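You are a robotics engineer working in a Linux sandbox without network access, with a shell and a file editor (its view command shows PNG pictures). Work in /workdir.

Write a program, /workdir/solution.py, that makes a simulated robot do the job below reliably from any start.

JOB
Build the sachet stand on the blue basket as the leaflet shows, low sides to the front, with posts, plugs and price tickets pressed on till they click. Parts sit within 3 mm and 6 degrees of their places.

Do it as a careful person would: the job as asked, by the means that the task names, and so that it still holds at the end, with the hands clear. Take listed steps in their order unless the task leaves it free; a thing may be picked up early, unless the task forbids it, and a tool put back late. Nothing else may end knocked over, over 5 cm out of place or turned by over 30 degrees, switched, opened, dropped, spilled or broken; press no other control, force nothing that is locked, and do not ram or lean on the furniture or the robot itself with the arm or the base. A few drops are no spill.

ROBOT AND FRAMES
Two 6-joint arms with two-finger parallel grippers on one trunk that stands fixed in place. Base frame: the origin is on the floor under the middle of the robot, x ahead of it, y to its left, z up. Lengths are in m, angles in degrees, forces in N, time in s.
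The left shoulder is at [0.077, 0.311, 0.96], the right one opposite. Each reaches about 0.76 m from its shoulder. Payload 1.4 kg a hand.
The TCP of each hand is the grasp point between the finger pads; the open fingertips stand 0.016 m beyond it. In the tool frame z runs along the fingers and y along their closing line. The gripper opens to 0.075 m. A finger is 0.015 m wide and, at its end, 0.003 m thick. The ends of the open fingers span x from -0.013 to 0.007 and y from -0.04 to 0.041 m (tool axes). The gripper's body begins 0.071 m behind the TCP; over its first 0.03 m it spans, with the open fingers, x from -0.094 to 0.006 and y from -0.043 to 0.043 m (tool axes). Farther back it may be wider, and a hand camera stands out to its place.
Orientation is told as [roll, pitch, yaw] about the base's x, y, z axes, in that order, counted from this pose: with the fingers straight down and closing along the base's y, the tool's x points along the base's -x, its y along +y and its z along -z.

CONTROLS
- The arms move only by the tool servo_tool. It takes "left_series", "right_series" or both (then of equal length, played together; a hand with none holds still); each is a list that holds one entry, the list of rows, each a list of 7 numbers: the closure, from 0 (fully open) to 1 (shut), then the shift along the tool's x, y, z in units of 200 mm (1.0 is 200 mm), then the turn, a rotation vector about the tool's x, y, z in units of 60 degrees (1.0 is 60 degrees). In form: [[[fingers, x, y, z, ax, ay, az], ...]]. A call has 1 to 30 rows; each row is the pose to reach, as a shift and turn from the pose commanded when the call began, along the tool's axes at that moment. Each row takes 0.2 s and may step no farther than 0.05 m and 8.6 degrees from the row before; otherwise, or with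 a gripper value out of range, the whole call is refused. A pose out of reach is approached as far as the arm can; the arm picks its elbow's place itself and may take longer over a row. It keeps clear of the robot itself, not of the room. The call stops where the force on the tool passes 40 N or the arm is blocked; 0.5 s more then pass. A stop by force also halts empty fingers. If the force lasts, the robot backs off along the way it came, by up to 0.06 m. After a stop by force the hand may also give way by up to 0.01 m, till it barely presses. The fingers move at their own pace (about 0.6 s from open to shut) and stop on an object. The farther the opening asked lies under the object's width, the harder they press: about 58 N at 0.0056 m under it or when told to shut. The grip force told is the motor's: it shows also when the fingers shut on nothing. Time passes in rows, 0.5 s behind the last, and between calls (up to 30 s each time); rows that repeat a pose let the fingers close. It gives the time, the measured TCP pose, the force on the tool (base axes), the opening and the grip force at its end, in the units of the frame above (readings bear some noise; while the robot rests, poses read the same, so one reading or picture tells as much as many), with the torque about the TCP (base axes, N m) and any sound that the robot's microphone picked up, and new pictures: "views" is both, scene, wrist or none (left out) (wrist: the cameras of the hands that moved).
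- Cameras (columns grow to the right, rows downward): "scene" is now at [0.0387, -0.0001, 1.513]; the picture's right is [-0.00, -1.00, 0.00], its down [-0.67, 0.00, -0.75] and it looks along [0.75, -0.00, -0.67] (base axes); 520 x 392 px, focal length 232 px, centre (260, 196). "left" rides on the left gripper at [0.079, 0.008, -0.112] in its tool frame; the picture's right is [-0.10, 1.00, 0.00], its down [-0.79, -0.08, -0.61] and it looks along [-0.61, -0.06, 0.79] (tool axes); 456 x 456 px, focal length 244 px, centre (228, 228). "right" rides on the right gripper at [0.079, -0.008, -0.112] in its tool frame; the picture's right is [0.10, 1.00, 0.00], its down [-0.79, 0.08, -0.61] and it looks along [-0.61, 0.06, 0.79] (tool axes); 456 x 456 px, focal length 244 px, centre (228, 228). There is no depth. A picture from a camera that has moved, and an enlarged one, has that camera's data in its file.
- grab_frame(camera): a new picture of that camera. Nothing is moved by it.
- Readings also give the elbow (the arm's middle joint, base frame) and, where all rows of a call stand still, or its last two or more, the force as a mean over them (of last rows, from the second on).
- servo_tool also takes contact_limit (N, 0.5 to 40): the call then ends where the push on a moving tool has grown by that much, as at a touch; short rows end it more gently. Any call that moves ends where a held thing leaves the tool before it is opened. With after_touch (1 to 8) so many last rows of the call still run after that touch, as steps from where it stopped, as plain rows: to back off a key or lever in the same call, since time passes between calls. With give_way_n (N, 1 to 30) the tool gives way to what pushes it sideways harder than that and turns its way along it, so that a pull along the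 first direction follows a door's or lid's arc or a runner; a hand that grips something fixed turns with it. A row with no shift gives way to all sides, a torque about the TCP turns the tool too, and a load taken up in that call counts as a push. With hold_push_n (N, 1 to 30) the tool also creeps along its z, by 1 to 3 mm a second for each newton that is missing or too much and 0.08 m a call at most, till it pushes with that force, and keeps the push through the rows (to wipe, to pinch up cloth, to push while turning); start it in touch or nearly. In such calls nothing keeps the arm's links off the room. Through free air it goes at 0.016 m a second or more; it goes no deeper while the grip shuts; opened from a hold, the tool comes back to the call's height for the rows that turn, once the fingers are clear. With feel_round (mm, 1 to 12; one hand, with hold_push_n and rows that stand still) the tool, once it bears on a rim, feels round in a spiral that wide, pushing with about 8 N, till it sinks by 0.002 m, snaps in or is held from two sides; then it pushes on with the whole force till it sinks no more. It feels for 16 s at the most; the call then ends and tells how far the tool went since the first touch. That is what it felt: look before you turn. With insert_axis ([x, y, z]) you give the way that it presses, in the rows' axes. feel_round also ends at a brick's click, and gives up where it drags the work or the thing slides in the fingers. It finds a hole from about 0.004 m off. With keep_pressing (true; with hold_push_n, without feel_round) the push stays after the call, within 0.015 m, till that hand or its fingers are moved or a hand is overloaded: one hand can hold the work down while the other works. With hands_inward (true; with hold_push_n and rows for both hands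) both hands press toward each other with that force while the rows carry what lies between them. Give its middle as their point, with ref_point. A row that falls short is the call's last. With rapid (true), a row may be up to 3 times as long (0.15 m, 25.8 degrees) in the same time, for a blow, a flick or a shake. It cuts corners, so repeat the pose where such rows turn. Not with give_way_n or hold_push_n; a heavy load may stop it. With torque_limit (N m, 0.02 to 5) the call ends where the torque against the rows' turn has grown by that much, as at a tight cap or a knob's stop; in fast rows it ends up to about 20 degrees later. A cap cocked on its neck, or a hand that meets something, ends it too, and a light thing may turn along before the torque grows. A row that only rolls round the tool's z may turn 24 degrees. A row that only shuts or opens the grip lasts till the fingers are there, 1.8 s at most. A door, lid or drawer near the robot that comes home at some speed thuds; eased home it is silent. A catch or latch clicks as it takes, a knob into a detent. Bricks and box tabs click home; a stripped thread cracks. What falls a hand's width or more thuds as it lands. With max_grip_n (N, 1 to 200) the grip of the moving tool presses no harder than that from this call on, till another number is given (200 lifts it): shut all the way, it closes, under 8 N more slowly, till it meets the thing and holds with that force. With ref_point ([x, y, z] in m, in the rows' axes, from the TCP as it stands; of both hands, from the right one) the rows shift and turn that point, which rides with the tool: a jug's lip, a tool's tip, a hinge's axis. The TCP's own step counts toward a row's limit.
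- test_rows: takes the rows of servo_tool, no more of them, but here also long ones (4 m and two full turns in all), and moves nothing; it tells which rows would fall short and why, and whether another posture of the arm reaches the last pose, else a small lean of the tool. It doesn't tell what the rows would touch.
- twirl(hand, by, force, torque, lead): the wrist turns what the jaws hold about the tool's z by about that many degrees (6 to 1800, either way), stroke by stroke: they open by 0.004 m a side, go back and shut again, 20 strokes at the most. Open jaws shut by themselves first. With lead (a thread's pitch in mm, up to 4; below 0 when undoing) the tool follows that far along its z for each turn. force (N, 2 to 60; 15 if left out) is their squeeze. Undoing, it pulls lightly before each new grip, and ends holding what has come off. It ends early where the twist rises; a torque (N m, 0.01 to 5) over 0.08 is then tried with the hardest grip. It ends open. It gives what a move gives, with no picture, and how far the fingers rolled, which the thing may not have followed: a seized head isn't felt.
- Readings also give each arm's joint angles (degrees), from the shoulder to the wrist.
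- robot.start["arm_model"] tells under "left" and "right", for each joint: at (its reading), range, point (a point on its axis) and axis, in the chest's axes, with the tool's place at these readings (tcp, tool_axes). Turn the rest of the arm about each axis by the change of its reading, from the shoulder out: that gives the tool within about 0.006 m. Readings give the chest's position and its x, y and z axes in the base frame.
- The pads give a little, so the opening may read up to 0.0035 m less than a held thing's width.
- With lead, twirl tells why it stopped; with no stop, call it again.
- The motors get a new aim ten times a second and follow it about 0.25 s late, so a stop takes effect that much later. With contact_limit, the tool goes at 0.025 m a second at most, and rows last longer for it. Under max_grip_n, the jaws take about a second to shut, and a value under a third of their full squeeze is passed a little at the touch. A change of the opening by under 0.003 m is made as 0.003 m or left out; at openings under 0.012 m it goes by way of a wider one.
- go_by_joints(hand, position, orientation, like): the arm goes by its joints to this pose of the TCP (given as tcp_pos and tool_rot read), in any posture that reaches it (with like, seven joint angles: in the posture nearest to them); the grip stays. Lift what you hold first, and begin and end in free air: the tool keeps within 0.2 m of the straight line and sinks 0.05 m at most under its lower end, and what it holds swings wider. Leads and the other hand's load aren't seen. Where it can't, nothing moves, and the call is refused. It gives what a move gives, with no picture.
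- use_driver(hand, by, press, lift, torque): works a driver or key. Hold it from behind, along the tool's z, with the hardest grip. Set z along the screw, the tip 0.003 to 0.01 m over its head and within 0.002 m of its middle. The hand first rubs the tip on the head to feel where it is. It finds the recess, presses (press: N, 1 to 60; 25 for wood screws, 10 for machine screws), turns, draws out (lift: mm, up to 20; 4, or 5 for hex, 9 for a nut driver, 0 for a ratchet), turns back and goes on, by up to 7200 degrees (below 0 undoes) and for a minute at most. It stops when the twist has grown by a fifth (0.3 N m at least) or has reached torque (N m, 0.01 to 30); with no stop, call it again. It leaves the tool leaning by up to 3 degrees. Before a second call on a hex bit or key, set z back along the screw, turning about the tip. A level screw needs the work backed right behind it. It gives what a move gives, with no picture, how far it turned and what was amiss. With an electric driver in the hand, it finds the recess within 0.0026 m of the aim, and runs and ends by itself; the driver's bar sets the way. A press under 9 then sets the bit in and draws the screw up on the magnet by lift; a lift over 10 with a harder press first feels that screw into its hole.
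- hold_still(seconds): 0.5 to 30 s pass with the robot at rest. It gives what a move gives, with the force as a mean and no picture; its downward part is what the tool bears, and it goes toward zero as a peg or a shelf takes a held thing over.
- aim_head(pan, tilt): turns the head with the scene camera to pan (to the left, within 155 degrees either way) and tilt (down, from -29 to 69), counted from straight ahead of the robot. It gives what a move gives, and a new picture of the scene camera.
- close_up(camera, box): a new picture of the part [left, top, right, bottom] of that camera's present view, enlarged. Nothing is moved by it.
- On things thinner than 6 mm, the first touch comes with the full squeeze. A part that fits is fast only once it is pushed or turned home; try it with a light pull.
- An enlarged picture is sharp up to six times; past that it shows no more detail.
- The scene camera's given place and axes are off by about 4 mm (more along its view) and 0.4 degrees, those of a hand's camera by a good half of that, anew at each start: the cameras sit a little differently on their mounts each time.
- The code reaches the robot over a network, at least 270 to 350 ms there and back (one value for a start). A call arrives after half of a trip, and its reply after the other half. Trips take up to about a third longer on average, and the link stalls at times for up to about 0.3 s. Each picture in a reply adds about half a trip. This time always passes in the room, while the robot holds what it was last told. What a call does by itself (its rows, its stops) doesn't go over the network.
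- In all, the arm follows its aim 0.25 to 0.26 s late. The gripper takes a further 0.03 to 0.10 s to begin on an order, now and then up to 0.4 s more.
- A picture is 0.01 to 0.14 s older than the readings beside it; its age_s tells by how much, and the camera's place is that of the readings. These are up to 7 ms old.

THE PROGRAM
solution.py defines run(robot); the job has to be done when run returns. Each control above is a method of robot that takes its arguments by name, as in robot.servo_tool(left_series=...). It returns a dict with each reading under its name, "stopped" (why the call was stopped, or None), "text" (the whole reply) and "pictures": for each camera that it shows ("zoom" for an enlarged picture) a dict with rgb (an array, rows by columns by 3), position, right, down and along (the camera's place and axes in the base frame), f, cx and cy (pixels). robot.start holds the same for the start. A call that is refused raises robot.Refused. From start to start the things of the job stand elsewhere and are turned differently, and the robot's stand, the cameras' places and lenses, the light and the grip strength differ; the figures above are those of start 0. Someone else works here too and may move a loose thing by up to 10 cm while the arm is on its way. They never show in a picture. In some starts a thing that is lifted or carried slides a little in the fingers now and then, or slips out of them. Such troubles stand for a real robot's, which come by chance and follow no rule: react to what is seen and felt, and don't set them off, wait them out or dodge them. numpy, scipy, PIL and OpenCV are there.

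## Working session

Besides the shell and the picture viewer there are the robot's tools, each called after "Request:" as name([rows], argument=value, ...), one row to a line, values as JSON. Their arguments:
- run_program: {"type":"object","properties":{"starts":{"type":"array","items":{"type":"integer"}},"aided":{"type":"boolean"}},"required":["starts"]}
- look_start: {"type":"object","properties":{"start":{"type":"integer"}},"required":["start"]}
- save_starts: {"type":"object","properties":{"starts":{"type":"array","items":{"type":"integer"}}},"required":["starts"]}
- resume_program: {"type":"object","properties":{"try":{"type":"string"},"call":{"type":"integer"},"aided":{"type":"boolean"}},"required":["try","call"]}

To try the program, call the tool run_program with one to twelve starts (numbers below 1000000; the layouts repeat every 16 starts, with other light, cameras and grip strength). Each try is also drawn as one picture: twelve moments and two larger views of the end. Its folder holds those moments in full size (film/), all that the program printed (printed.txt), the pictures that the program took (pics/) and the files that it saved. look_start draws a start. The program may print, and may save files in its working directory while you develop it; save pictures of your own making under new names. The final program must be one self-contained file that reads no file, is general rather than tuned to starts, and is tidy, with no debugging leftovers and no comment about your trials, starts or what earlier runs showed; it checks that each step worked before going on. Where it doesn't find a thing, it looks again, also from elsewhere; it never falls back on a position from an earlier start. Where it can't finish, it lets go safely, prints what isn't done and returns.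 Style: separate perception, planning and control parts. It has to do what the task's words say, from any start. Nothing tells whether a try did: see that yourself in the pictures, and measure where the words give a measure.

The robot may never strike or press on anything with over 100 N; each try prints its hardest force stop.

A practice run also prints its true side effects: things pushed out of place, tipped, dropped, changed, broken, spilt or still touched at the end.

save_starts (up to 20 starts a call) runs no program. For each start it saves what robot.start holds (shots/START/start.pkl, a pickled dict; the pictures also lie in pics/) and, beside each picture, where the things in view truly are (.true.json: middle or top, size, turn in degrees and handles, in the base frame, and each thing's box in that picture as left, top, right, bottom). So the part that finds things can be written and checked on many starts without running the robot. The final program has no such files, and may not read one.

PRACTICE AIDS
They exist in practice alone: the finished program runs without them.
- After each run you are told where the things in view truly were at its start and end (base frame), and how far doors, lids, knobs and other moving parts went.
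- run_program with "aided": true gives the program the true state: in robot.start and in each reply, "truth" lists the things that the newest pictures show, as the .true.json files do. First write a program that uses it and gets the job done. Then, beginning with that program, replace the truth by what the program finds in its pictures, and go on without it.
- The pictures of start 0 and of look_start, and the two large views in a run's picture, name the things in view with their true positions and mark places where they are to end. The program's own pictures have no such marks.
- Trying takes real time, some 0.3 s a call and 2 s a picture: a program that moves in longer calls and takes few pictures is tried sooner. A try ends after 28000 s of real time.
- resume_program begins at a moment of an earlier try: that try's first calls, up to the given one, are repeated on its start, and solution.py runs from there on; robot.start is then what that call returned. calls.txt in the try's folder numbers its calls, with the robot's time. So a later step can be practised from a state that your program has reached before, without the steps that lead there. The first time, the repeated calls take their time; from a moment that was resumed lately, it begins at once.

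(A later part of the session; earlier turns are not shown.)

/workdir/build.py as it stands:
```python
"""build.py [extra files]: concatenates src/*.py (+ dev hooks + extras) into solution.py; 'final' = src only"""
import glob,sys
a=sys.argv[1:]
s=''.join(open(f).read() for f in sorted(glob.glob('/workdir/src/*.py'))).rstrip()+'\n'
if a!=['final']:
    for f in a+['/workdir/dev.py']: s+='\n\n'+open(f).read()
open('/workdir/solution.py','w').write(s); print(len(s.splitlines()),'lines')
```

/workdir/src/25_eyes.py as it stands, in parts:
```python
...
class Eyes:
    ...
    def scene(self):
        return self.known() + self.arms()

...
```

```bash
cd /workdir && ls shots | sort -n | tr '\n' ' '; ls shots/12 shots/12/pics; ./py -c "
import json,glob
d=json.load(open(glob.glob('shots/12/pics/*scene.true.json')[0]))
print(type(d))
for t in (d if isinstance(d,list) else d.get('things',d)): print(str(t)[:230])
"; sed -n 140,260p src/10_models.py
```

```text
0 1 2 3 4 5 6 7 8 9 10 11 12 13 14 15 shots/12:
pics
start.pkl

shots/12/pics:
000_left.json
000_left.png
000_left.true.json
000_right.json
000_right.png
000_right.true.json
000_scene.json
000_scene.png
000_scene.true.json
<class 'dict'>
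{'name': 'blue basket', 'centre': [0.601, -0.056, 0.762], 'size': [0.212, 0.142, 0.044], 'yaw': -93.0, 'tilt': 0, 'foot_top_z': [0.74, 0.784], 'box': [239, 158, 296, 195]}
{'name': 'basket divider', 'centre': [0.527, -0.209, 0.774], 'size': [0.003, 0.115, 0.052], 'yaw': -93.0, 'tilt': 0, 'foot_top_z': [0.748, 0.8]}
{'name': 'red basket', 'centre': [0.72, 0.207, 0.762], 'size': [0.212, 0.142, 0.044], 'yaw': -81.0, 'tilt': 0, 'foot_top_z': [0.74, 0.784], 'box': [172, 135, 230, 176]}
{'name': 'green basket', 'centre': [0.677, -0.363, 0.762], 'size': [0.212, 0.142, 0.044], 'yaw': -93.0, 'tilt': 0, 'foot_top_z': [0.74, 0.784]}
{'name': 'basket divider', 'centre': [0.523, -0.289, 0.774], 'size': [0.003, 0.115, 0.052], 'yaw': -93.0, 'tilt': 0, 'foot_top_z': [0.748, 0.8]}
{'name': 'header sign', 'centre': [0.782, -0.077, 0.781], 'size': [0.206, 0.016, 0.066], 'yaw': -82.0, 'tilt': 0, 'foot_top_z': [0.748, 0.814], 'box': [246, 129, 293, 147]}
{'name': 'blue price ticket', 'centre': [0.449, -0.092, 0.769], 'size': [0.038, 0.01, 0.034], 'yaw': -92.0, 'tilt': 0, 'foot_top_z': [0.752, 0.786], 'box': [276, 207, 288, 214]}
{'name': 'blue post', 'centre': [0.451, 0.221, 0.788], 'size': [0.018, 0.018, 0.081], 'yaw': -77.0, 'tilt': 0, 'foot_top_z': [0.748, 0.829], 'box': [183, 203, 192, 217]}
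{'name': 'blue post', 'centre': [0.46, 0.182, 0.788], 'size': [0.018, 0.018, 0.081], 'yaw': -77.0, 'tilt': 0, 'foot_top_z': [0.748, 0.829], 'box': [195, 200, 204, 214]}
{'name': 'blue post', 'centre': [0.47, 0.143, 0.788], 'size': [0.018, 0.018, 0.081], 'yaw': -77.0, 'tilt': 0, 'foot_top_z': [0.748, 0.829], 'box': [208, 197, 216, 211]}
{'name': 'blue post', 'centre': [0.479, 0.104, 0.788], 'size': [0.018, 0.018, 0.081], 'yaw': -77.0, 'tilt': 0, 'foot_top_z': [0.748, 0.829], 'box': [220, 195, 227, 208]}
{'name': 'red price ticket', 'centre': [0.453, 0.023, 0.769], 'size': [0.038, 0.01, 0.034], 'yaw': -92.0, 'tilt': 0, 'foot_top_z': [0.752, 0.786], 'box': [242, 207, 254, 214]}
{'name': 'red post', 'centre': [0.494, 0.231, 0.788], 'size': [0.018, 0.018, 0.081], 'yaw': -77.0, 'tilt': 0, 'foot_top_z': [0.748, 0.829], 'box': [181, 192, 191, 205]}
{'name': 'red post', 'centre': [0.503, 0.192, 0.788], 'size': [0.018, 0.018, 0.081], 'yaw': -77.0, 'tilt': 0, 'foot_top_z': [0.748, 0.829], 'box': [193, 189, 202, 202]}
{'name': 'red post', 'centre': [0.512, 0.153, 0.788], 'size': [0.018, 0.018, 0.081], 'yaw': -77.0, 'tilt': 0, 'foot_top_z': [0.748, 0.829], 'box': [205, 187, 213, 199]}
{'name': 'red post', 'centre': [0.522, 0.114, 0.788], 'size': [0.018, 0.018, 0.081], 'yaw': -77.0, 'tilt': 0, 'foot_top_z': [0.748, 0.829], 'box': [217, 184, 225, 196]}
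    "plug": [((0, 0, 5), "y", 12)],
    "ticket": [((0, 0, 7), "y", 38), ((0, 0, 17), "z", 34), ((0, 0, 5), "x", 9.6)],
    "divider": [hold for x in both(44) for hold in (((x, 0, 15), "z", 30), ((x, 0, 7), "y", 3))],
    "header": [((0, 0, 42), "z", 41), ((0, 0, 54), "x", 4), *(((0, y, 14), "y", 16) for y in both(95)),
               *(((x, y, 54), "y", 16) for x in both(2) for y in both(95))],
}


class Thing(Frame):
    """A part or a rack. `doubt` is the covariance of its pose on what carries it, `source` where it rested last."""

    def __init__(self, kind, solids, parent=None, at=(0, 0, 0)):
        self.kind, self.colour = kind, solids[0].colour
        super().__init__(kind if self.colour == "wood" else f"{self.colour} {kind}", solids, shift_mm(*at), parent)
        self.doubt = spread(0.1, 0.1)
        self.source = self.resting_place()

    def resting_place(self):
        return Frame("source", local=self.local, parent=self.parent)


class Bench:
    """The kit on the table: three baskets and five racks with their parts."""

    def __init__(self):
        self.baskets = {colour: Thing("basket", basket(colour)) for colour in TIERS}
        self.stand = self.baskets["blue"]
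        racks = [Thing("header rack", header_rack()), Thing("post rack", post_rack()),
                 Thing("ticket rack", ticket_rack()), Thing("divider rack", divider_rack()),
                 Thing("plug rack", plug_rack())]
        self.bases = [*self.baskets.values(), *racks]
        self.things = self.bases + [Thing("header", header(), racks[0], (0, 0, 8))]
        self.things += [Thing("post", post(colour), racks[1], (x, y, 8))
                        for x, colour in ((-22, "blue"), (22, "red")) for y in (-60, -20, 20, 60)]
        self.things += [Thing("ticket", ticket(colour), racks[2], (0, y, 12))
                        for y, colour in ((-58, "blue"), (0, "green"), (58, "red"))]
        self.things += [Thing("divider", divider(), racks[3], (0, y, 8)) for y in (-40, 0, 40)]
        self.things += [Thing("plug", plug(), racks[4], (0, y, 8)) for y in both(22)]

    def loose(self):
        return [thing for thing in self.things if thing.parent is None]

    def group(self, *frames):
        return [thing for thing in self.things if any(thing.rides_on(frame) for frame in frames)]

    def handles(self, basket):
        """The round pieces at a basket's front by which it can be slid: its posts, or else its corners."""
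        posts = any(thing.kind == "post" and thing.parent is basket for thing in self.things)
        kind, height = ("pillar", 62) if posts else ("corner", 36)
        shape = lathe([(KINDS[kind].width / 2, z) for z in both(8)], basket.colour)
        return [Thing(kind, shape, basket, (-60, y, height)) for y in both(95)]
```

Request:
save_starts(starts=[108,103,106,92,76,44,28,172,90,74,42,26,87,71,39,23])

```text
shots/108: start.pkl, pics/000_scene.true.json, pics/000_right.true.json, pics/000_left.true.json
shots/103: start.pkl, pics/000_scene.true.json, pics/000_right.true.json, pics/000_left.true.json
shots/106: start.pkl, pics/000_scene.true.json, pics/000_right.true.json, pics/000_left.true.json
shots/92: start.pkl, pics/000_scene.true.json, pics/000_right.true.json, pics/000_left.true.json
shots/76: start.pkl, pics/000_scene.true.json, pics/000_right.true.json, pics/000_left.true.json
shots/44: start.pkl, pics/000_scene.true.json, pics/000_right.true.json, pics/000_left.true.json
shots/28: start.pkl, pics/000_scene.true.json, pics/000_right.true.json, pics/000_left.true.json
shots/172: start.pkl, pics/000_scene.true.json, pics/000_right.true.json, pics/000_left.true.json
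shots/90: start.pkl, pics/000_scene.true.json, pics/000_right.true.json, pics/000_left.true.json
shots/74: start.pkl, pics/000_scene.true.json, pics/000_right.true.json, pics/000_left.true.json
shots/42: start.pkl, pics/000_scene.true.json, pics/000_right.true.json, pics/000_left.true.json
shots/26: start.pkl, pics/000_scene.true.json, pics/000_right.true.json, pics/000_left.true.json
shots/87: start.pkl, pics/000_scene.true.json, pics/000_right.true.json, pics/000_left.true.json
shots/71: start.pkl, pics/000_scene.true.json, pics/000_right.true.json, pics/000_left.true.json
shots/39: start.pkl, pics/000_scene.true.json, pics/000_right.true.json, pics/000_left.true.json
shots/23: start.pkl, pics/000_scene.true.json, pics/000_right.true.json, pics/000_left.true.json
```

```bash
cd /workdir && cat > exp/t101.py <<'E'
import json,glob
for s in sorted(map(int,[p.split('/')[-1] for p in glob.glob('/workdir/shots/*')]),key=lambda s:(s%16,s)):
    d=json.load(open(f'/workdir/shots/{s}/pics/000_scene.true.json')); T=d['things'] if 'things' in d else d
    g=lambda n:[(t['centre'][:2],t['yaw']) for t in T if t['name']==n]
    print(s%16,s,g('header sign'),g('blue basket'))
E
./py exp/t101.py; cat exp/opt.py dev.py | head -120
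```

```text
0 0 [([0.769, -0.043], -90.0)] [([0.635, -0.045], -97.0)]
1 1 [([0.75, -0.063], -89.0)] [([0.613, -0.067], -75.0)]
2 2 [([0.775, -0.05], -99.0)] [([0.641, -0.047], -89.0)]
3 3 [([0.759, -0.108], -84.0)] [([0.593, -0.05], -83.0)]
4 4 [([0.784, -0.083], -107.0)] [([0.602, -0.068], -90.0)]
5 5 [([0.745, -0.036], -83.0)] [([0.607, -0.054], -83.0)]
6 6 [([0.758, -0.05], -90.0)] [([0.637, -0.045], -86.0)]
7 7 [([0.757, -0.055], -94.0)] [([0.641, -0.074], -88.0)]
7 23 [([0.757, -0.055], -94.0)] [([0.641, -0.074], -88.0)]
7 39 [([0.757, -0.055], -94.0)] [([0.641, -0.074], -88.0)]
7 71 [([0.757, -0.055], -94.0)] [([0.641, -0.074], -88.0)]
7 87 [([0.757, -0.055], -94.0)] [([0.641, -0.074], -88.0)]
7 103 [([0.757, -0.055], -94.0)] [([0.641, -0.074], -88.0)]
8 8 [([0.74, -0.052], -89.0)] [([0.622, -0.045], -86.0)]
9 9 [([0.763, -0.076], -82.0)] [([0.622, -0.078], -94.0)]
10 10 [([0.789, -0.093], -61.0)] [([0.62, -0.071], -89.0)]
10 26 [([0.789, -0.093], -61.0)] [([0.62, -0.071], -89.0)]
10 42 [([0.789, -0.092], -61.0)] [([0.62, -0.071], -89.0)]
10 74 [([0.789, -0.093], -61.0)] [([0.62, -0.071], -89.0)]
10 90 [([0.789, -0.093], -61.0)] [([0.62, -0.071], -89.0)]
10 106 [([0.789, -0.093], -61.0)] [([0.62, -0.071], -89.0)]
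11 11 [([0.736, -0.07], -91.0)] [([0.609, -0.071], -87.0)]
12 12 [([0.782, -0.077], -82.0)] [([0.601, -0.056], -93.0)]
12 28 [([0.782, -0.077], -82.0)] [([0.601, -0.056], -93.0)]
12 44 [([0.782, -0.077], -82.0)] [([0.601, -0.056], -93.0)]
12 76 [([0.782, -0.077], -82.0)] [([0.601, -0.056], -93.0)]
12 92 [([0.782, -0.077], -82.0)] [([0.601, -0.056], -93.0)]
12 108 [([0.782, -0.077], -82.0)] [([0.601, -0.056], -93.0)]
12 172 [([0.782, -0.077], -82.0)] [([0.601, -0.056], -93.0)]
13 13 [([0.763, -0.063], -89.0)] [([0.643, -0.043], -94.0)]
14 14 [([0.771, -0.046], -88.0)] [([0.617, -0.063], -78.0)]
15 15 [([0.776, -0.077], -108.0)] [([0.621, -0.076], -87.0)]

# ---- development hooks ----
import pickle as _pk, time as _tm, traceback as _tb, os as _os
np.set_printoptions(suppress=True, precision=2, linewidth=200)
_D = dict(call=0, pic=0, log=[], n=0, truth=[])
class _Rec:
    def __init__(s, robot): s._r = robot; s.start = robot.start; s.Refused = robot.Refused
    def __getattr__(s, name):
        def f(**kw):
            r = getattr(s._r, name)(**kw); _D['call'] += 1
            if r.get('pictures'): _D['pic'] += 1
            if r.get('truth'): _D['truth'] = r['truth']
            _D['log'].append((name, kw, {**r, 'pictures': {k: {**p, 'rgb': None} for k, p in r.get('pictures', {}).items()}}))
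            if 'time' in r: _D['last'] = r
            extra = [l for l in r['text'].split('\n') if any(w in l for w in ('sound', 'click', 'thud', 'heard', 'short', 'left the', 'reach'))]
            if r['stopped'] or extra: print('   !! call', _D['call'], r['stopped'] or '', extra)
            return r
        return f
def _overlay(fit, view, k=1.5):
    im = (255 * (np.clip(view.rgb, 0, 255)[:, :, ::-1] / 255) ** 0.8).astype(np.uint8)
    im = cv2.resize(im, None, fx=k, fy=k, interpolation=cv2.INTER_CUBIC)
    for e, h in fit.matches:
        if e.view is view:
            uv = (view.project(apply(e.body.world, e.points))[0] + 0.5) * k - 0.5
            for q, ok in zip(uv, h): cv2.circle(im, (int(q[0] * 16), int(q[1] * 16)), 16, (255, 255, 0) if ok else (255, 0, 255), -1, cv2.LINE_AA, 4)
    return im
_run0 = Fit.run
def _run(s, *a, **k):
    t = _tm.process_time(); _run0(s, *a, **k); _D['n'] += 1
    if not s.views: return s
    ims = [_overlay(s, v) for v in s.views]; H = max(i.shape[0] for i in ims)
    cv2.imwrite('fit%03d.jpg' % _D['n'], np.hstack([np.pad(i, ((0, H - i.shape[0]), (0, 4), (0, 0))) for i in ims]))
    out = []
    for f, a0 in zip(s.frames, s.anchors):
        v = to_vector(inv(a0) @ f.local); b = [x for x in s.bodies if x.rides_on(f)]
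        sh, n = s.support(*b) if b else (0, 0)
        if isinstance(f, Thing): out.append('%s %.2f/%d %.1f' % (f.name[:6], sh, n, np.linalg.norm(v[:3]) * 1e3))
        else: out.append('%s %s%s' % (f.name, np.round(v[:3] * 1e3, 1), np.round(v[3:] / DEG, 1)) + (' %.2f/%d' % (sh, n) if n and not isinstance(f, Hand) else ''))
    print('   fit%03d c%d p%d %.1fs %.2f/%d |' % (_D['n'], _D['call'], _D['pic'], _tm.process_time() - t, *s.support()), ' | '.join(out))
    return s
Fit.run = _run
_job = run
def run(robot):
    t = _tm.time()
    try: _job(_Rec(robot))
    except Exception: print(_tb.format_exc())
    _pk.dump((dict(robot.start), _D['log']), open('log.pkl', 'wb'))
    print('calls', _D['call'], 'pics', _D['pic'], 'real %.0f s' % (_tm.time() - t), 'cpu %.0f' % _tm.process_time(), ' ' * 2500)
if 'Builder' in globals():
    _LAST = globals().get('_LAST', 99)
    def _restore(h): h._believe(h.state)
    def _dump(b):
        fr = b.bench.things + [h.grip for h in b.hands]
        return dict(call=_D['call'], b={k: v for k, v in vars(b).items() if k in ('done', 'home')},
            things=[(t.local, t.doubt, None if t.parent is None else fr.index(t.parent)) for t in b.bench.things],
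            hands=[({k: getattr(h, k) for k in ('state', 'covariance', 'gain', 'q', 'seen_at', 'width')}, h.camera.local, h.grip.local,
                    {k: getattr(b.arms[h], k) for k in ('command', 'load', 'closure', 'adrift', 'motors', 'lag')}) for h in b.hands],
            eyes=({k: getattr(b.eyes, k) for k in ('camera_doubt', 'gain')}, {**b.eyes.whole, 'rgb': None}, b.eyes.head.local, b.eyes.camera.local, [fr.index(t) for t in b.eyes.missing]))
    def _load(b, d):
        fr = b.bench.things + [h.grip for h in b.hands]; vars(b).update(d['b'])
        for t, (l, c, p) in zip(b.bench.things, d['things']): t.local, t.doubt, t.parent = l.copy(), c, None if p is None else fr[p]
        for h, (v, c, g, a) in zip(b.hands, d['hands']):
            vars(h).update({k: np.copy(x) if isinstance(x, np.ndarray) else x for k, x in v.items()}); h.camera.local, h.grip.local = c, g; vars(b.arms[h]).update(a); _restore(h)
        v, w, b.eyes.head.local, b.eyes.camera.local, m = d['eyes']; vars(b.eyes).update(v)
        b.eyes.whole = {**w, 'rgb': np.zeros((392, 520, 3))}; b.eyes.missing = {fr[k] for k in m}
    _init0 = Builder.__init__
    def _init(s, robot):
        _D['b'] = s
        if '_SNAP' not in globals(): return _init0(s, robot)
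        import base64
        d = _pk.loads(base64.b64decode(_SNAP)); _D['call'] = d['call']; _D['last'] = d['last']
        pic = dict(right=[1, 0, 0], down=[0, 1, 0], along=[0, 0, 1], position=[0, 0, 0])
        robot.start = {**d['last'], 'pictures': dict(left=pic, right=pic)}
        _init0(s, robot); _load(s, d); s.get_ready = lambda: None
    Builder.__init__ = _init
    def _snap(name):
        with open('snaps.pkl', 'ab') as f: _pk.dump((name, {**_dump(_D['b']), 'pic': _D['pic'], 'last': {k: v for k, v in _D['last'].items() if k not in ('pictures', 'text', 'truth')}}), f)
    _mount0 = Builder.mount
    def _mount(s, part, bearer, seat, *a, **k):
        print('=== step', s.done, part.name, 'call', _D['call'], 'time', _D['last']['time'], 'cpu %.0f' % _tm.process_time())
        _snap('step%d' % s.done); _D['part'] = (part, bearer, seat)
        if s.done >= _LAST: raise RuntimeError('dev stop')
        return _mount0(s, part, bearer, seat, *a, **k)
    Builder.mount = _mount
    _look0 = Eyes.look
    def _look(s, *a, **k):
        _snap('fit%03d' % (_D['n'] + 1)); r = _look0(s, *a, **k); _say('seen'); return r
    Eyes.look = _look
    _survey0 = Eyes.survey
    def _survey(s, *a, **k):
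        if s.whole: _snap('survey%d' % _D['call'])
        r = _survey0(s, *a, **k); print('   survey: missing', [t.name for t in s.missing]); return r
    Eyes.survey = _survey
    def _say(tag, arm=None):
        if 'part' not in _D: return
        part, bearer, seat = _D['part']; M = inv(bearer.world @ seat) @ part.world
        if np.linalg.norm(M[:3, 3]) > 0.045: return
        yaw = (yaw_of(M) + KINDS[part.kind].symmetry / 2) % KINDS[part.kind].symmetry - KINDS[part.kind].symmetry / 2
        print('     %s c%d' % (tag, _D['call']), np.round(M[:3, 3] / MM, 1), np.round([M[0, 2] / DEG, M[1, 2] / DEG, yaw], 1), 'F', _D['last'][arm.side + '_force'] if arm else '')
    def _hook(name):
        f0 = getattr(Arm, name)
        def f(s, *a, **k):
            c = _D['call']; r = f0(s, *a, **k)
            if name == 'settle':
                m = to_vector(inv(a[0]) @ s.hand.world); print('   settle', _D['call'] - c, np.round(a[0][:3, :3] @ m[:3] / MM, 1), np.round(m[3:] / DEG, 1))
            if name == 'fingers' and a[0] == 0: print('   width', s.hand.width)
            _say(name + (' %.0f' % np.linalg.norm(a[1]) if name == 'bear' else ''), s); return r
        setattr(Arm, name, f)
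    for _n in ('settle', 'shift', 'bear', 'fingers'): _hook(_n)
    _hold0 = Builder.take_hold
    def _hold(s, part, plan):
        hand, grasp = plan.hand, plan.grasp
        print('   hold', hand.side, part.name, 'tilt %.0f' % (180 - lean_of(grasp)), 'hd %.0f' % yaw_of(grasp @ pose(turn('y', 180))), np.round(grasp[:3, 3] / MM), 'w', plan.kind.width, 'q', np.round(hand.joints_for(part.world @ grasp) / DEG))
        return _hold0(s, part, plan)
    _rec0 = Eyes.recognise
    def _rec(s, part, views, place):
        _snap('rec%d' % _D['call']); Fit.run = _run0
        _pk.dump((part.name, place, [(np.clip(v.rgb, 0, 255).astype(np.uint8), v.camera.world, v.f, v.centre) for v in views]), open('rec%d.pkl' % _D['call'], 'wb'))
        r = _rec0(s, part, views, place); Fit.run = _run
        print('   recognise c%d' % _D['call'], r, len(views), 'views', np.round(place / MM), '->', np.round(apply(part.world, part.ball[0]) / MM), 'lean %.0f' % lean_of(part.world), part.parent and part.parent.name)
```

```bash
cd /workdir && sed -n 1,135p src/10_models.py; sed -n 1,200p src/40_control.py
```

```text
# ======================================================================================
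# Models. Origins lie in the middle of a thing's foot; x points to its back, y to its left.
# ======================================================================================

TIERS = ("blue", "red", "green")
CORNERS = {"rear left": (60, 95), "rear right": (60, -95), "front left": (-60, 95), "front right": (-60, -95)}
RIM = 44.0
LOW_RIM = 30.0
FLOOR = 4.0
PEG = 13.0
TIER = 100.0
CLIP = 14.0
TICKET_LEFT = 45.0
FINGERTIP = np.array([5, 0, 15.5]) * MM
OFF_PADS = [1, 3, 5]  # of a shift and turn in the tool's axes, the entries that leave the plane of the pads


def both(half):
    return -half, half


def basket(colour):
    solids = [box(both(61.5), both(96.5), (0, FLOOR), colour)]
    for xs, ys, top in (((58.5, 61.5), both(85), RIM), ((-61.5, -58.5), both(85), LOW_RIM),
                        (both(50), (93.5, 96.5), RIM), (both(50), (-96.5, -93.5), RIM)):
        solids += [box(xs, ys, (FLOOR, 8), colour), box(xs, ys, (8, top - 6), colour, False),
                   box(xs, ys, (top - 6, top), colour)]
    for x, y in CORNERS.values():
        solids += lathe([(11, 0), (11, RIM)], colour, x, y)
    return solids


def post(colour):
    return lathe([(4, 0), (6, 2), (6, PEG), (9, PEG), (9, 69), (4.7, 69), (4.7, 77), (2.7, 81)], colour)


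def plug():
    return lathe([(4, 0), (6, 2), (6, PEG), (11, PEG), (11, 26.2), (8, 31.2)], "white")


def ticket(colour):
    """Its top may glare, and is not traced."""
    return [box(both(4.8), both(19), (CLIP, 32.5), colour), box(both(4.8), both(19), (32.5, 34), colour, False),
            box(both(5.1), both(17), (16, 32), "white"),
            *(box((k * 1.8, k * 4.8), both(19), (0.15, CLIP), colour) for k in both(1))]


def divider():
    return [box(both(57.5), both(1.5), (0, 30), "white"), box(both(24), both(1.5), (30, 52), "white")]


def header():
    """Its top may glare, and is not traced."""
    solids = [box(both(2), both(88), (21.5, 62), "yellow"), box(both(2), both(88), (62, 62.6), "yellow", False)]
    for y in both(95):
        solids += lathe([(4, 0), (6, 2), (6, PEG), (8, PEG), (8, 63)], "yellow", 0, y)
        solids.append(Round(0, y, (8, 63), (5, 66), "yellow", False))
    return solids


def post_rack():
    return [box(both(42), both(82), (0, 21), "wood")]


def ticket_rack():
    return [box(both(20), both(85), (0, 11.2), "wood"), box(both(1.3), both(82), (11.2, 23.3), "wood")]


def divider_rack():
    rails = [box(both(40), (y + side * 2, y + side * 8), (8, 20), "wood") for y in (-40, 0, 40) for side in (-1, 1)]
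    return [box(both(45), both(60), (0, 8), "wood")] + rails


def plug_rack():
    return [box(both(22), both(42), (0, 21), "wood")]


def header_rack():
    return [box(both(16), both(112), (0, 21), "wood")]


def finger(side):
    """One finger in the tool's axes, with its pad in the plane y = 0."""
    cuts = [(12.3, -3.3, -0.8, 1.8), (0, -16.6, -0.2, 3.9), (-15, -30.7, 0.7, 6.8), (-35, -51.2, 2.5, 15.3),
            (-44, -68, 3, 21), (-50, -95, 3, 22), (-58, -95, 3, 22)]
    rings = [[(x, side * y, z) for x in (7.7, back) for y in (inner, outer)] for z, back, inner, outer in cuts]
    return [Solid(a + b, "dark", traced=k < 3) for k, (a, b) in enumerate(zip(rings, rings[1:]))]


def palm():
    """The gripper behind its fingers, in the tool's axes."""
    return [box((-95, 7), both(48), (-72, -54), "dark", False), box((-94, 6), both(43), (-86, -72), "dark", False),
            Round(-44, 0, (31, -200), (31, -86), "dark", False), box((-15, 72), both(8), (-125, -117), "dark", False)]


def camera_case():
    return [box(both(11), both(11), (-22, -1), "dark", False)]


def arm_links():
    """Upper arm, forearm and wrist, each in the axes of the joint that moves it."""
    return [[box(both(40), both(42), (-40, 300), "dark", False)],
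            [Round(-60, 0, (34, 0), (34, 280), "dark", False), box((-95, 40), both(42), (-40, 110), "dark", False)],
            [box(both(40), both(38), (-30, 105), "dark", False), box((-105, 0), both(32), (40, 105), "dark", False)]]


def surface_points(solids, spacing_mm):
    """Points spread over the faces of solids."""
    step, points = spacing_mm * MM, []
    for solid in solids:
        for a, b, c in solid.corners[ConvexHull(solid.corners).simplices]:
            count = int(np.linalg.norm([a - b, b - c, c - a], axis=1).max() / step) + 1
            i, j = np.triu_indices(count + 1)
            points.append((np.outer(i, a) + np.outer(j - i, b) + np.outer(count - j, c)) / count)
    points = np.vstack([solid.corners for solid in solids] + points)
    return points[np.unique(np.floor(points / step), axis=0, return_index=True)[1]]


# How each kind of part is handled: the width where it is held and the opening that goes round it,
# how far the fingers reach over it and how much of that way they come lengthwise, how far it may creep
# in them between two looks, how deep it goes in, where it goes in and how closely it has to be aimed,
# the height of the face that takes a push if it has to click (all mm), its weight (N) and the turn
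# (degrees) after which it looks the same. Baskets are slid by their corners or pillars.
Kind = namedtuple("Kind", "width opening overlap back creep depth feet within shoulder weight symmetry")
KINDS = {
    "basket": Kind(3, 20, 28, 0, 1.2, 12, list(CORNERS.values()), 1.3, None, 1.4, 360),
    "post": Kind(18, 32, 42, 0, 0.4, PEG, [(0, 0)], 1.1, 69, 0.1, 10),
    "plug": Kind(22, 36, 17, 0, 0.4, PEG, [(0, 0)], 1.1, 31, 0.1, 10),
    "ticket": Kind(38, 51, 17, 0, 0.25, CLIP, [(0, -19), (0, 19)], 0.7, 34, 0.1, 180),
    "divider": Kind(3, 20, 22, 0, 0.25, 26, [(-57, 0), (57, 0)], 0.8, None, 0.15, 180),
    "header": Kind(16, 28, 28, 12, 1.5, PEG, [(0, -95), (0, 95)], 1.2, None, 0.55, 360),
    "corner": Kind(22, 36, 26, 60, 0, 0, [], 0, None, 0, 10),
    "pillar": Kind(18, 32, 26, 60, 0, 0, [], 0, None, 0, 10),
}
FLAT_ON_PADS = ("divider", "ticket")
# ======================================================================================
# Control
# ======================================================================================

class Stopped(Trouble):
    """A move ended early."""


class Arm:
    """Moves one soft arm. All aims are joint angles; the commands lead them by the joints' play."""

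    STIFFNESS = np.array([76.0, 76.0, 76.0, 9.5, 9.5, 9.5])
    PLAY = np.array([0.31, 1.02, 0.44, 0.44, 0.51, 0.44]) * DEG
    DROOP = np.array([0.0, -0.2, 0.0, -0.05, 0.0, 0.0]) * DEG
    NUDGE = np.array([0.06, 0.12, 0.15, 0.2, 0.25, 0.25]) * DEG
    BACKLASH = np.array([0.1, 0, 0, 0, 0, 0]) * DEG
    FLEX = 0.055
    WIDEST = 75 * MM
    NO_LOAD = (0.0, np.zeros(3))

    def __init__(self, robot, hand):
        self.robot, self.hand, self.side = robot, hand, hand.side
        self.partner = None
        self.command, self.adrift = forward(self.side, hand.q), True
        self.motors, self.lag = hand.q, np.zeros(6)
        self.load = self.NO_LOAD
        self.closure = 0.0
        self.clicked = False

    @property
    def aim(self):
        return inverse(self.side, self.command)

    def send(self, commands, **options):
        """Plays joint commands, one a row. A stop leaves the commands of both arms adrift."""
        self.anchor()
        for first in range(0, len(commands), 30):
            batch = np.clip([bent(q) for q in commands[first:first + 30]], *JOINT_RANGE.T)
            steps = [to_vector(inv(self.command) @ forward(self.side, q)) for q in batch]
            rows = [[self.closure, *(step / np.repeat([0.2, 60 * DEG], 3)).tolist()] for step in steps]
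            try:
                reply = self.robot.servo_tool(**{self.side + "_series": [rows]}, **options)
            except self.robot.Refused as refusal:
                raise Stopped(f"a move was refused: {refusal}") from refusal
            if reply["stopped"]:
                self.adrift = self.partner.adrift = True
                self._take_in(reply, [inverse(self.side, read_pose(reply, self.side))])
                raise Stopped(reply["stopped"])
            self._take_in(reply, batch)

    def anchor(self):
        """Sets the command anew where it is no longer known exactly."""
        if self.adrift:
            T = forward(self.side, self.hand.q)
            angles = Rotation.from_matrix(T[:3, :3] @ FINGERS_DOWN).as_euler("xyz", degrees=True).tolist()
            with contextlib.suppress(self.robot.Refused):
                reply = self.robot.go_by_joints(hand=self.side, position=T[:3, 3].tolist(), orientation=angles)
                self._take_in(reply, [self.hand.q])
                self.adrift = bool(reply["stopped"])

    def _take_in(self, reply, commands):
        """Reads a reply. The links lag behind the motors by their flex and their backlash."""
        motors = inverse(self.side, read_pose(reply, self.side))
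        went = motors - self.motors
        for q in commands:
            went = np.where(np.abs(commands[-1] - q) > DEG, commands[-1] - q, went)
        self.lag = np.clip(self.lag + 0.7 * went, -self.BACKLASH, self.BACKLASH)
        self.motors, self.command = motors, forward(self.side, commands[-1])
        self.hand.moved(motors - self.lag - self.FLEX * (commands[-1] - motors), reply[self.side + "_grip_width"])
        self.clicked |= "snap" in str(reply.get("heard"))

    def glide(self, commands, pace, **options):
        """Leads the command through joint positions at `pace` degrees a row, easing into the last."""
        route = np.array([self.aim, *commands])
        way = np.r_[0, np.cumsum(np.abs(np.diff(route, axis=0)) @ LEVERS + 1e-9)] / DEG
        strides = [0.0]
        while sum(strides) < way[-1]:
            strides.append(min(pace, 0.12 + 1.7 * strides[-1]))
        at = np.cumsum(strides[::-1]) / sum(strides) * way[-1]
        self.send(np.column_stack([np.interp(at, way, joint) for joint in route.T]), **options)

    def follow(self, route, pace=3.5, play=PLAY):
        """Moves through joint positions, taking up each joint's play as it turns round."""
        if min(map(joint_room, route)) < -5:
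            raise Trouble(f"the {self.side} arm cannot take the posture that is needed")
        commands, q = [], self.hand.q
        lead = np.clip(self.aim - q - self.sag(q), -2.5 * self.PLAY, 2.5 * self.PLAY)
        for goal in route:
            way = np.sign(goal - q)
            lead = lead + way * np.maximum(play - way * lead, 0) * ramp(np.abs(goal - q), 0, self.NUDGE)
            commands += [q + lead + self.sag(q), goal + lead + self.sag(goal)]
            q = goal
        self.glide(commands, pace)

    def line(self, T, pace=1.0, play=PLAY):
        """Moves the hand straight to a true pose."""
        start = self.hand.world
        count = 1 + int(np.linalg.norm(T[:3, 3] - start[:3, 3]) / (15 * MM))
        self.follow([self.hand.joints_for(between(start, T, k / count)) for k in range(1, count + 1)], pace, play)

    def shift(self, mm, pace=1.0):
        self.line(shift_mm(*mm) @ self.hand.world, pace)

    def settle(self, T, within, points=((0, 0, 0),)):
        """Creeps to a true pose till `points` (in the hand's axes) are `within` mm of their places."""
        play = 0.85 * self.PLAY
        for attempt in range(9):
            miss = (apply(T, points) - apply(self.hand.world, points)) / MM
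            twist = to_vector(inv(T) @ self.hand.world)[3:]
            worst = max(np.hypot(*miss.T[:2]).max() / within, abs(miss[:, 2].mean()) / 1.4, np.abs(twist).max() / DEG)
            if worst < 1 + 0.12 * attempt:
                return
            self.adrift |= attempt == 5 and worst > 4
            goal = T @ from_vector(np.r_[0, 0, 0, np.clip(twist, -0.15 * DEG, 0.15 * DEG)])
            goal[:3, 3] += (apply(T, points) - apply(goal, points)).mean(0)
            before, wanted = self.hand.q, self.hand.joints_for(goal)
            self.line(goal, 0.7, play)
            overshoot = np.sign(wanted - before) * (self.hand.q - wanted)
            play = np.maximum(play - np.maximum(overshoot, 0), 0.3 * self.PLAY)

    def sag(self, q):
        """The lead that bears the arm and its load."""
        return self.DROOP + self.yielding(q, self.load[0] * UP, self.load[1])

    def yielding(self, q, force, point):
        """How far the joints give under a force at a point given in the hand's axes."""
        push = self.hand.pose_at(q)[:3, :3].T @ force
        return jacobian(self.side, q).T @ np.r_[push, np.cross(point, push)] / self.STIFFNESS

    def bear(self, T, force, point):
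        """Pushes with a force through a point, on something that keeps the hand at the true pose T."""
        q = self.hand.joints_for(T)
        way = np.sign(np.round((self.hand.joints_for(pose(None, 3 * MM * unit(force)) @ T) - q) / self.NUDGE))
        self.glide([q + self.sag(q) + self.PLAY * way + self.yielding(q, force, point)], 1.5)

    def press(self, point, hardest=23, leeway=8):
        """Presses straight down through a point of the hand, harder and harder till it clicks, gives way
        or slides more than `leeway` mm aside."""
        T = self.hand.world.copy()
        with contextlib.suppress(Stopped):
            for force in (4, 7, 10, *range(13, hardest + 1, 2)):
                *aside, sunk = (apply(T, point) - apply(self.hand.world, point)) / MM
                if self.clicked or sunk > 5 + 0.25 * force or np.hypot(*aside) > leeway + 0.08 * force:
                    break
                self.bear(T, -force * UP, point)
            self.bear(T, -0.1 * UP, point)

    def relax(self):
        """Takes all push off the hand where it stands."""
        self.glide([self.hand.q + self.sag(self.hand.q)], 3.0)

    def fingers(self, width, **options):
        self.closure = float(np.clip(1 - width / self.WIDEST, 0, 1))
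        self.send([self.aim] * 2, **options)
```

```bash
cd /workdir && grep -n "class Hand" -A110 src/*.py | cut -d- -f3- | cut -c1-130 | head -130; grep -h "hold .*header" runs/0[1-3]*/printed.txt /dev/null | wc -l; for r in runs/0[123]*; do s=${r##*start}; l=$((s%16)); if [ $l = 12 -o $l = 10 -o $l = 4 ]; then echo $r L$l $(grep -m1 "hold .*header" $r/printed.txt); fi; done
```

```text
src/25_eyes.py:49:class Hand(Frame):
    """Where a hand truly is: its joint angles, corrected by a Kalman filter that learns from pictures.

    The filter's state holds an offset and a slope for each joint, a small motion of the whole arm
    about the middle of the table and a small motion of the tool.
    """

    SIGMA = np.r_[np.full(6, 2.5 * DEG), np.full(6, 0.006), np.sqrt(np.diag(spread([15, 5, 4], [0.4, 0.8, 0.1]))),
                  np.sqrt(np.diag(spread(1.5, 0.2)))]
    WANDER = np.array([0.2, 0.25, 0.3, 0.4, 0.4, 0.4]) * DEG
    MIDDLE = np.array([0, 40, 80, 20, 0, 0]) * DEG
    PIVOT = on_table(0.6, 0, 0)

    def __init__(self, side, reply):
        super().__init__(side, palm())
        self.side = side
        mount = inv(read_pose(reply, side)) @ camera_pose(reply["pictures"][side])
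        self.camera = Frame("camera", camera_case(), mount, self)
        self.fingers = [Frame("finger", finger(k), parent=self) for k in both(1)]
        self.links = [Frame("link", solids) for solids in arm_links()]
        self.bodies = [self, self.camera, *self.fingers, *self.links]
        self.grip = Frame("grip", parent=self)
        self.gain = np.ones(3)
        self.q = self.seen_at = inverse(side, read_pose(reply, side))
        self.width = reply[side + "_grip_width"]
        self.covariance = np.diag(self.SIGMA ** 2)
        self._believe(np.zeros(24))
        self.learn(spread(9, 3.5))

    def pose_at(self, q):
        return self.base @ forward(self.side, q + self._errors(q)) @ self.tool

    def links_at(self, q):
        return [self.base @ T for T in chain(self.side, q + self._errors(q))[1:4]]

    def joints_for(self, T):
        """The joint angles at which the hand truly has this pose."""
        true = inverse(self.side, inv(self.base) @ T @ inv(self.tool))
        return true - self._errors(true - self._errors(true))

    def moved(self, q, width):
        self.q, self.width, self.local = q, width, self.pose_at(q)
        for link, T in zip(self.links, self.links_at(q)):
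            link.local = T
        for jaw, k in zip(self.fingers, both(1)):
            jaw.local = pose(None, (0, k * width / 2, 0))

    @contextlib.contextmanager
    def imagined(self):
        """Lets a plan move the hand in thought."""
        q, width = self.q, self.width
        yield
        self.moved(q, width)

    def doubt(self):
        """Covariance of the present pose; it grows with the way gone since the last look."""
        way = np.linalg.norm(self.q - self.seen_at) / (40 * DEG)
        self.covariance[:6, :6] += np.diag(self.WANDER ** 2) * np.clip(way, 0.1, 1.0)
        self.seen_at = self.q
        return self._effect() @ self.covariance @ self._effect().T

    def distrust(self):
        """Allows for the errors of a posture unlike those of the last looks."""
        self.covariance[:6, :6] += 6 * np.diag(self.WANDER ** 2)

    def learn(self, left_over):
        """Takes in the pose to which a fit has moved this frame, with its covariance."""
        seen, effect = self.local, self._effect()
        before = effect @ self.covariance @ effect.T
        gain = self.covariance @ effect.T @ np.linalg.inv(before)
        for _ in range(3):
            self._believe(self.state + gain @ to_vector(inv(self.pose_at(self.q)) @ seen))
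        self.covariance -= gain @ (before - left_over) @ gain.T

    def _believe(self, state):
        self.state, self.tool = state, from_vector(state[18:])
        self.base = self.PIVOT @ from_vector(state[12:18]) @ inv(self.PIVOT)
        self.moved(self.q, self.width)

    def _errors(self, q):
        return self.state[:6] + self.state[6:12] * (q - self.MIDDLE)

    def _effect(self):
        """Motion of the hand along and about its own axes per unit of the state."""
        J, T = jacobian(self.side, self.q + self._errors(self.q)), inv(self.PIVOT) @ self.pose_at(self.q)
        back = T[:3, :3].T
        whole = np.block([[back, back @ np.cross(np.eye(3), T[:3, 3]).T], [0 * back, back]])
        return np.c_[J, J * (self.q - self.MIDDLE), whole, np.eye(6)]


class Eyes:
    """Takes the pictures and keeps the bench and the hands in agreement with them."""

    HEAD_AIMS = ((-5, 52), (-22, 55), (12, 49))
    SETTLING = spread([1.0, 1.0, 0.05], [0.03, 0.03, 0.5])
    GRIP_PLAY = spread([1, 0.45, 1], [1, 1.3, 1])
    SLIDING = spread([3.5, 0, 3.5], [0, 6, 0])
    ROCKING = spread([0, 0.6, 0], [3, 0, 3])

    def __init__(self, robot, bench, hands):
        self.robot, self.bench, self.hands = robot, bench, hands
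        self.head = Frame("head")
        self.camera = Frame("scene camera", parent=self.head)
        self.camera_doubt = spread([4, 4, 7], 0.5)
        self.whole, self.gain = None, None
        self.missing = set(bench.loose())
        self.unsure = False

    def arms(self):
        return [body for hand in self.hands for body in hand.bodies]

105
runs/012_start10 L10
runs/012_start12 L12
runs/012_start4 L4
runs/014_start10 L10 hold right yellow header tilt 72 hd -30 [-12. 102. 58.] q [ 29. 82. 38. -12. 26. 12.]
runs/014_start12 L12
runs/014_start4 L4 hold right yellow header tilt 64 hd 55 [ -5. -102. 58.] q [ 3. 73. 50. -6. -32. -16.]
runs/015_start10 L10 hold left yellow header tilt 72 hd -55 [ -5. 102. 57.] q [-24. 87. 31. -8. 1. 3.]
runs/015_start12 L12
runs/019_start20 L4 hold right yellow header tilt 68 hd 55 [ -5. -102. 62.] q [ 3. 72. 54. -13. -33. -14.]
runs/019_start26 L10 hold left yellow header tilt 74 hd -60 [ -4. 101. 60.] q [-23. 88. 27. -8. 7. 4.]
runs/019_start28 L12 hold right yellow header tilt 74 hd 10 [-15. -98. 63.] q [ 7. 88. 28. -6. -10. 2.]
runs/020_start4 L4
runs/023_start36 L4 hold right yellow header tilt 62 hd 50 [ -6. -102. 63.] w 16 q [ 5. 71. 51. -5. -25. -13.]
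runs/024_start42 L10 hold right yellow header tilt 74 hd -35 [-10. 102. 62.] w 16 q [ 30. 84. 33. -11. 33. 14.]
runs/024_start44 L12 hold right yellow header tilt 74 hd 10 [-15. -98. 63.] w 16 q [ 7. 87. 30. -8. -10. 1.]
runs/024_start52 L4 hold right yellow header tilt 66 hd 55 [ -5. -102. 62.] w 16 q [ 3. 72. 53. -11. -31. -15.]
runs/025_start42 L10 hold right yellow header tilt 140 hd 180 [-10. 95. -1.] w 12 q [24. 70. 55. 4. -5. 1.]
runs/026_start42 L10 hold right yellow header tilt 140 hd 180 [-12. 95. 3.] w 16 q [24. 69. 58. 0. -6. 0.]
runs/027_start164 L4 hold right yellow header tilt 70 hd 55 [ -5. -102. 61.] w 16 q [ 3. 71. 57. -19. -33. -12.]
runs/027_start172 L12 hold right yellow header tilt 74 hd 10 [-15. -98. 63.] w 16 q [ 7. 89. 25. -5. -10. 1.]
runs/028_start58 L10
runs/031_start68 L4
runs/031_start74 L10
runs/031_start76 L12
runs/033_start164 L4
runs/033_start172 L12
runs/034_start84 L4 hold right yellow header tilt 66 hd 50 [ -6. -102. 62.] w 16 q [ 5. 70. 57. -14. -26. -11.]
runs/036_start100 L4
runs/036_start90 L10
runs/036_start92 L12
runs/039_start106 L10
runs/039_start108 L12
```

```bash
cd /workdir && ./py build.py exp/opt.py
```

```text
2308 lines
```

Request:
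run_program(starts=[108,103,106])

```text
start 108: the program ran to its end; ended at 1989 s after 811 calls; force stops 0; side effects: none; picture: runs/041_start108/film.png
truly, at the start (base frame, m): blue basket middle [0.601, -0.056, 0.762], turned -93.0 degrees; basket divider middle [0.527, -0.209, 0.774], turned -93.0 degrees; red basket middle [0.72, 0.207, 0.762], turned -81.0 degrees; basket divider middle [0.525, -0.249, 0.774], turned -93.0 degrees; green basket middle [0.677, -0.363, 0.762], turned -93.0 degrees; basket divider middle [0.523, -0.289, 0.774], turned -93.0 degrees; header sign middle [0.782, -0.077, 0.781], turned -82.0 degrees; blue price ticket middle [0.449, -0.092, 0.769], turned -92.0 degrees; blue post middle [0.451, 0.221, 0.788], turned -77.0 degrees; blue post middle [0.46, 0.182, 0.788], turned -77.0 degrees; blue post middle [0.47, 0.143, 0.788], turned -77.0 degrees; blue post middle [0.479, 0.104, 0.788], turned -77.0 degrees; red price ticket middle [0.453, 0.023, 0.769], turned -92.0 degrees; red post middle [0.494, 0.231, 0.788], turned -77.0 degrees; red post middle [0.503, 0.192, 0.788], turned -77.0 degrees; red post middle [0.512, 0.153, 0.788], turned -77.0 degrees
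truly, at the end (base frame, m): blue basket middle [0.596, -0.032, 0.762], turned -98.0 degrees; basket divider middle [0.596, -0.032, 0.97], turned -98.0 degrees; red basket middle [0.596, -0.032, 0.862], turned -98.0 degrees; basket divider middle [0.597, -0.032, 0.87], turned -98.0 degrees; green basket middle [0.596, -0.031, 0.962], turned -98.0 degrees; basket divider middle [0.597, -0.032, 0.77], turned -98.0 degrees; header sign middle [0.656, -0.04, 1.004], turned -98.0 degrees; blue price ticket middle [0.543, 0.021, 0.773], turned -98.0 degrees; blue post middle [0.55, 0.07, 0.812], turned -99.0 degrees; blue post middle [0.669, 0.054, 0.812], turned -108.0 degrees; blue post middle [0.524, -0.118, 0.812], turned -109.0 degrees; blue post middle [0.642, -0.134, 0.812], turned -108.0 degrees; red price ticket middle [0.543, 0.021, 0.873], turned -98.0 degrees; red post middle [0.55, 0.071, 0.912], turned -99.0 degrees; red post middle [0.669, 0.054, 0.912], turned -108.0 degrees; red post middle [0.523, -0.117, 0.912], turned -109.0 degrees

start 103: the program ran to its end; ended at 2004 s after 837 calls; force stops 0; side effects: none; picture: runs/041_start103/film.png
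truly, at the start (base frame, m): blue basket middle [0.641, -0.074, 0.762], turned -88.0 degrees; basket divider middle [0.479, -0.179, 0.774], turned -88.0 degrees; red basket middle [0.72, 0.195, 0.762], turned -80.0 degrees; basket divider middle [0.48, -0.219, 0.774], turned -88.0 degrees; green basket middle [0.676, -0.368, 0.762], turned -72.0 degrees; basket divider middle [0.482, -0.259, 0.774], turned -88.0 degrees; header sign middle [0.757, -0.055, 0.781], turned -94.0 degrees; blue price ticket middle [0.473, -0.044, 0.769], turned -112.0 degrees; blue post middle [0.462, 0.282, 0.788], turned -88.0 degrees; blue post middle [0.464, 0.242, 0.788], turned -88.0 degrees; blue post middle [0.466, 0.202, 0.788], turned -88.0 degrees; blue post middle [0.467, 0.162, 0.788], turned -88.0 degrees; red price ticket middle [0.516, 0.063, 0.769], turned -112.0 degrees; red post middle [0.506, 0.283, 0.788], turned -88.0 degrees; red post middle [0.508, 0.243, 0.788], turned -88.0 degrees; red post middle [0.51, 0.204, 0.788], turned -88.0 degrees
truly, at the end (base frame, m): blue basket middle [0.63, -0.103, 0.762], turned -83.0 degrees; basket divider middle [0.63, -0.102, 0.97], turned -83.0 degrees; red basket middle [0.63, -0.102, 0.862], turned -83.0 degrees; basket divider middle [0.63, -0.102, 0.87], turned -83.0 degrees; green basket middle [0.63, -0.102, 0.962], turned -83.0 degrees; basket divider middle [0.63, -0.103, 0.77], turned -83.0 degrees; header sign middle [0.69, -0.094, 1.004], turned -82.0 degrees; blue price ticket middle [0.565, -0.065, 0.773], turned -83.0 degrees; blue post middle [0.558, -0.016, 0.812], turned -117.0 degrees; blue post middle [0.677, -0.001, 0.812], turned -144.0 degrees; blue post middle [0.582, -0.204, 0.812], turned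 -123.0 degrees; red price ticket middle [0.565, -0.065, 0.873], turned -83.0 degrees; red post middle [0.559, -0.016, 0.912], turned -102.0 degrees; red post middle [0.678, 0.0, 0.912], turned -124.0 degrees; red post middle [0.583, -0.204, 0.912], turned -111.0 degrees; green price ticket middle [0.565, -0.066, 0.974], turned -83.0 degrees

start 106: the program ran to its end; ended at 2060 s after 814 calls; force stops 0; side effects: none; picture: runs/041_start106/film.png
truly, at the start (base frame, m): blue basket middle [0.62, -0.071, 0.762], turned -89.0 degrees; basket divider middle [0.467, -0.243, 0.774], turned -92.0 degrees; red basket middle [0.682, 0.211, 0.762], turned -106.0 degrees; basket divider middle [0.465, -0.283, 0.774], turned -92.0 degrees; green basket middle [0.646, -0.35, 0.762], turned -93.0 degrees; basket divider middle [0.464, -0.323, 0.774], turned -92.0 degrees; header sign middle [0.789, -0.093, 0.781], turned -61.0 degrees; blue price ticket middle [0.46, -0.087, 0.769], turned -93.0 degrees; blue post middle [0.491, 0.224, 0.788], turned -99.0 degrees; blue post middle [0.484, 0.185, 0.788], turned -99.0 degrees; blue post middle [0.478, 0.145, 0.788], turned -99.0 degrees; blue post middle [0.472, 0.106, 0.788], turned -99.0 degrees; red price ticket middle [0.467, 0.029, 0.769], turned -93.0 degrees; red post middle [0.534, 0.217, 0.788], turned -99.0 degrees; red post middle [0.528, 0.178, 0.788], turned -99.0 degrees; red post middle [0.522, 0.138, 0.788], turned -99.0 degrees
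truly, at the end (base frame, m): blue basket middle [0.608, -0.094, 0.762], turned -98.0 degrees; basket divider middle [0.607, -0.094, 0.97], turned -99.0 degrees; red basket middle [0.608, -0.095, 0.862], turned -99.0 degrees; basket divider middle [0.609, -0.094, 0.87], turned -99.0 degrees; green basket middle [0.608, -0.094, 0.962], turned -99.0 degrees; basket divider middle [0.609, -0.095, 0.77], turned -98.0 degrees; header sign middle [0.667, -0.103, 1.004], turned -99.0 degrees; blue price ticket middle [0.555, -0.041, 0.773], turned -98.0 degrees; blue post middle [0.563, 0.008, 0.812], turned -132.0 degrees; blue post middle [0.681, -0.009, 0.812], turned -136.0 degrees; blue post middle [0.535, -0.18, 0.812], turned -139.0 degrees; blue post middle [0.654, -0.197, 0.812], turned -139.0 degrees; red price ticket middle [0.556, -0.041, 0.873], turned -99.0 degrees; red post middle [0.563, 0.008, 0.912], turned -128.0 degrees; red post middle [0.535, -0.179, 0.912], turned -140.0 degrees; red post middle [0.653, -0.197, 0.912], turned -139.0 degrees
```

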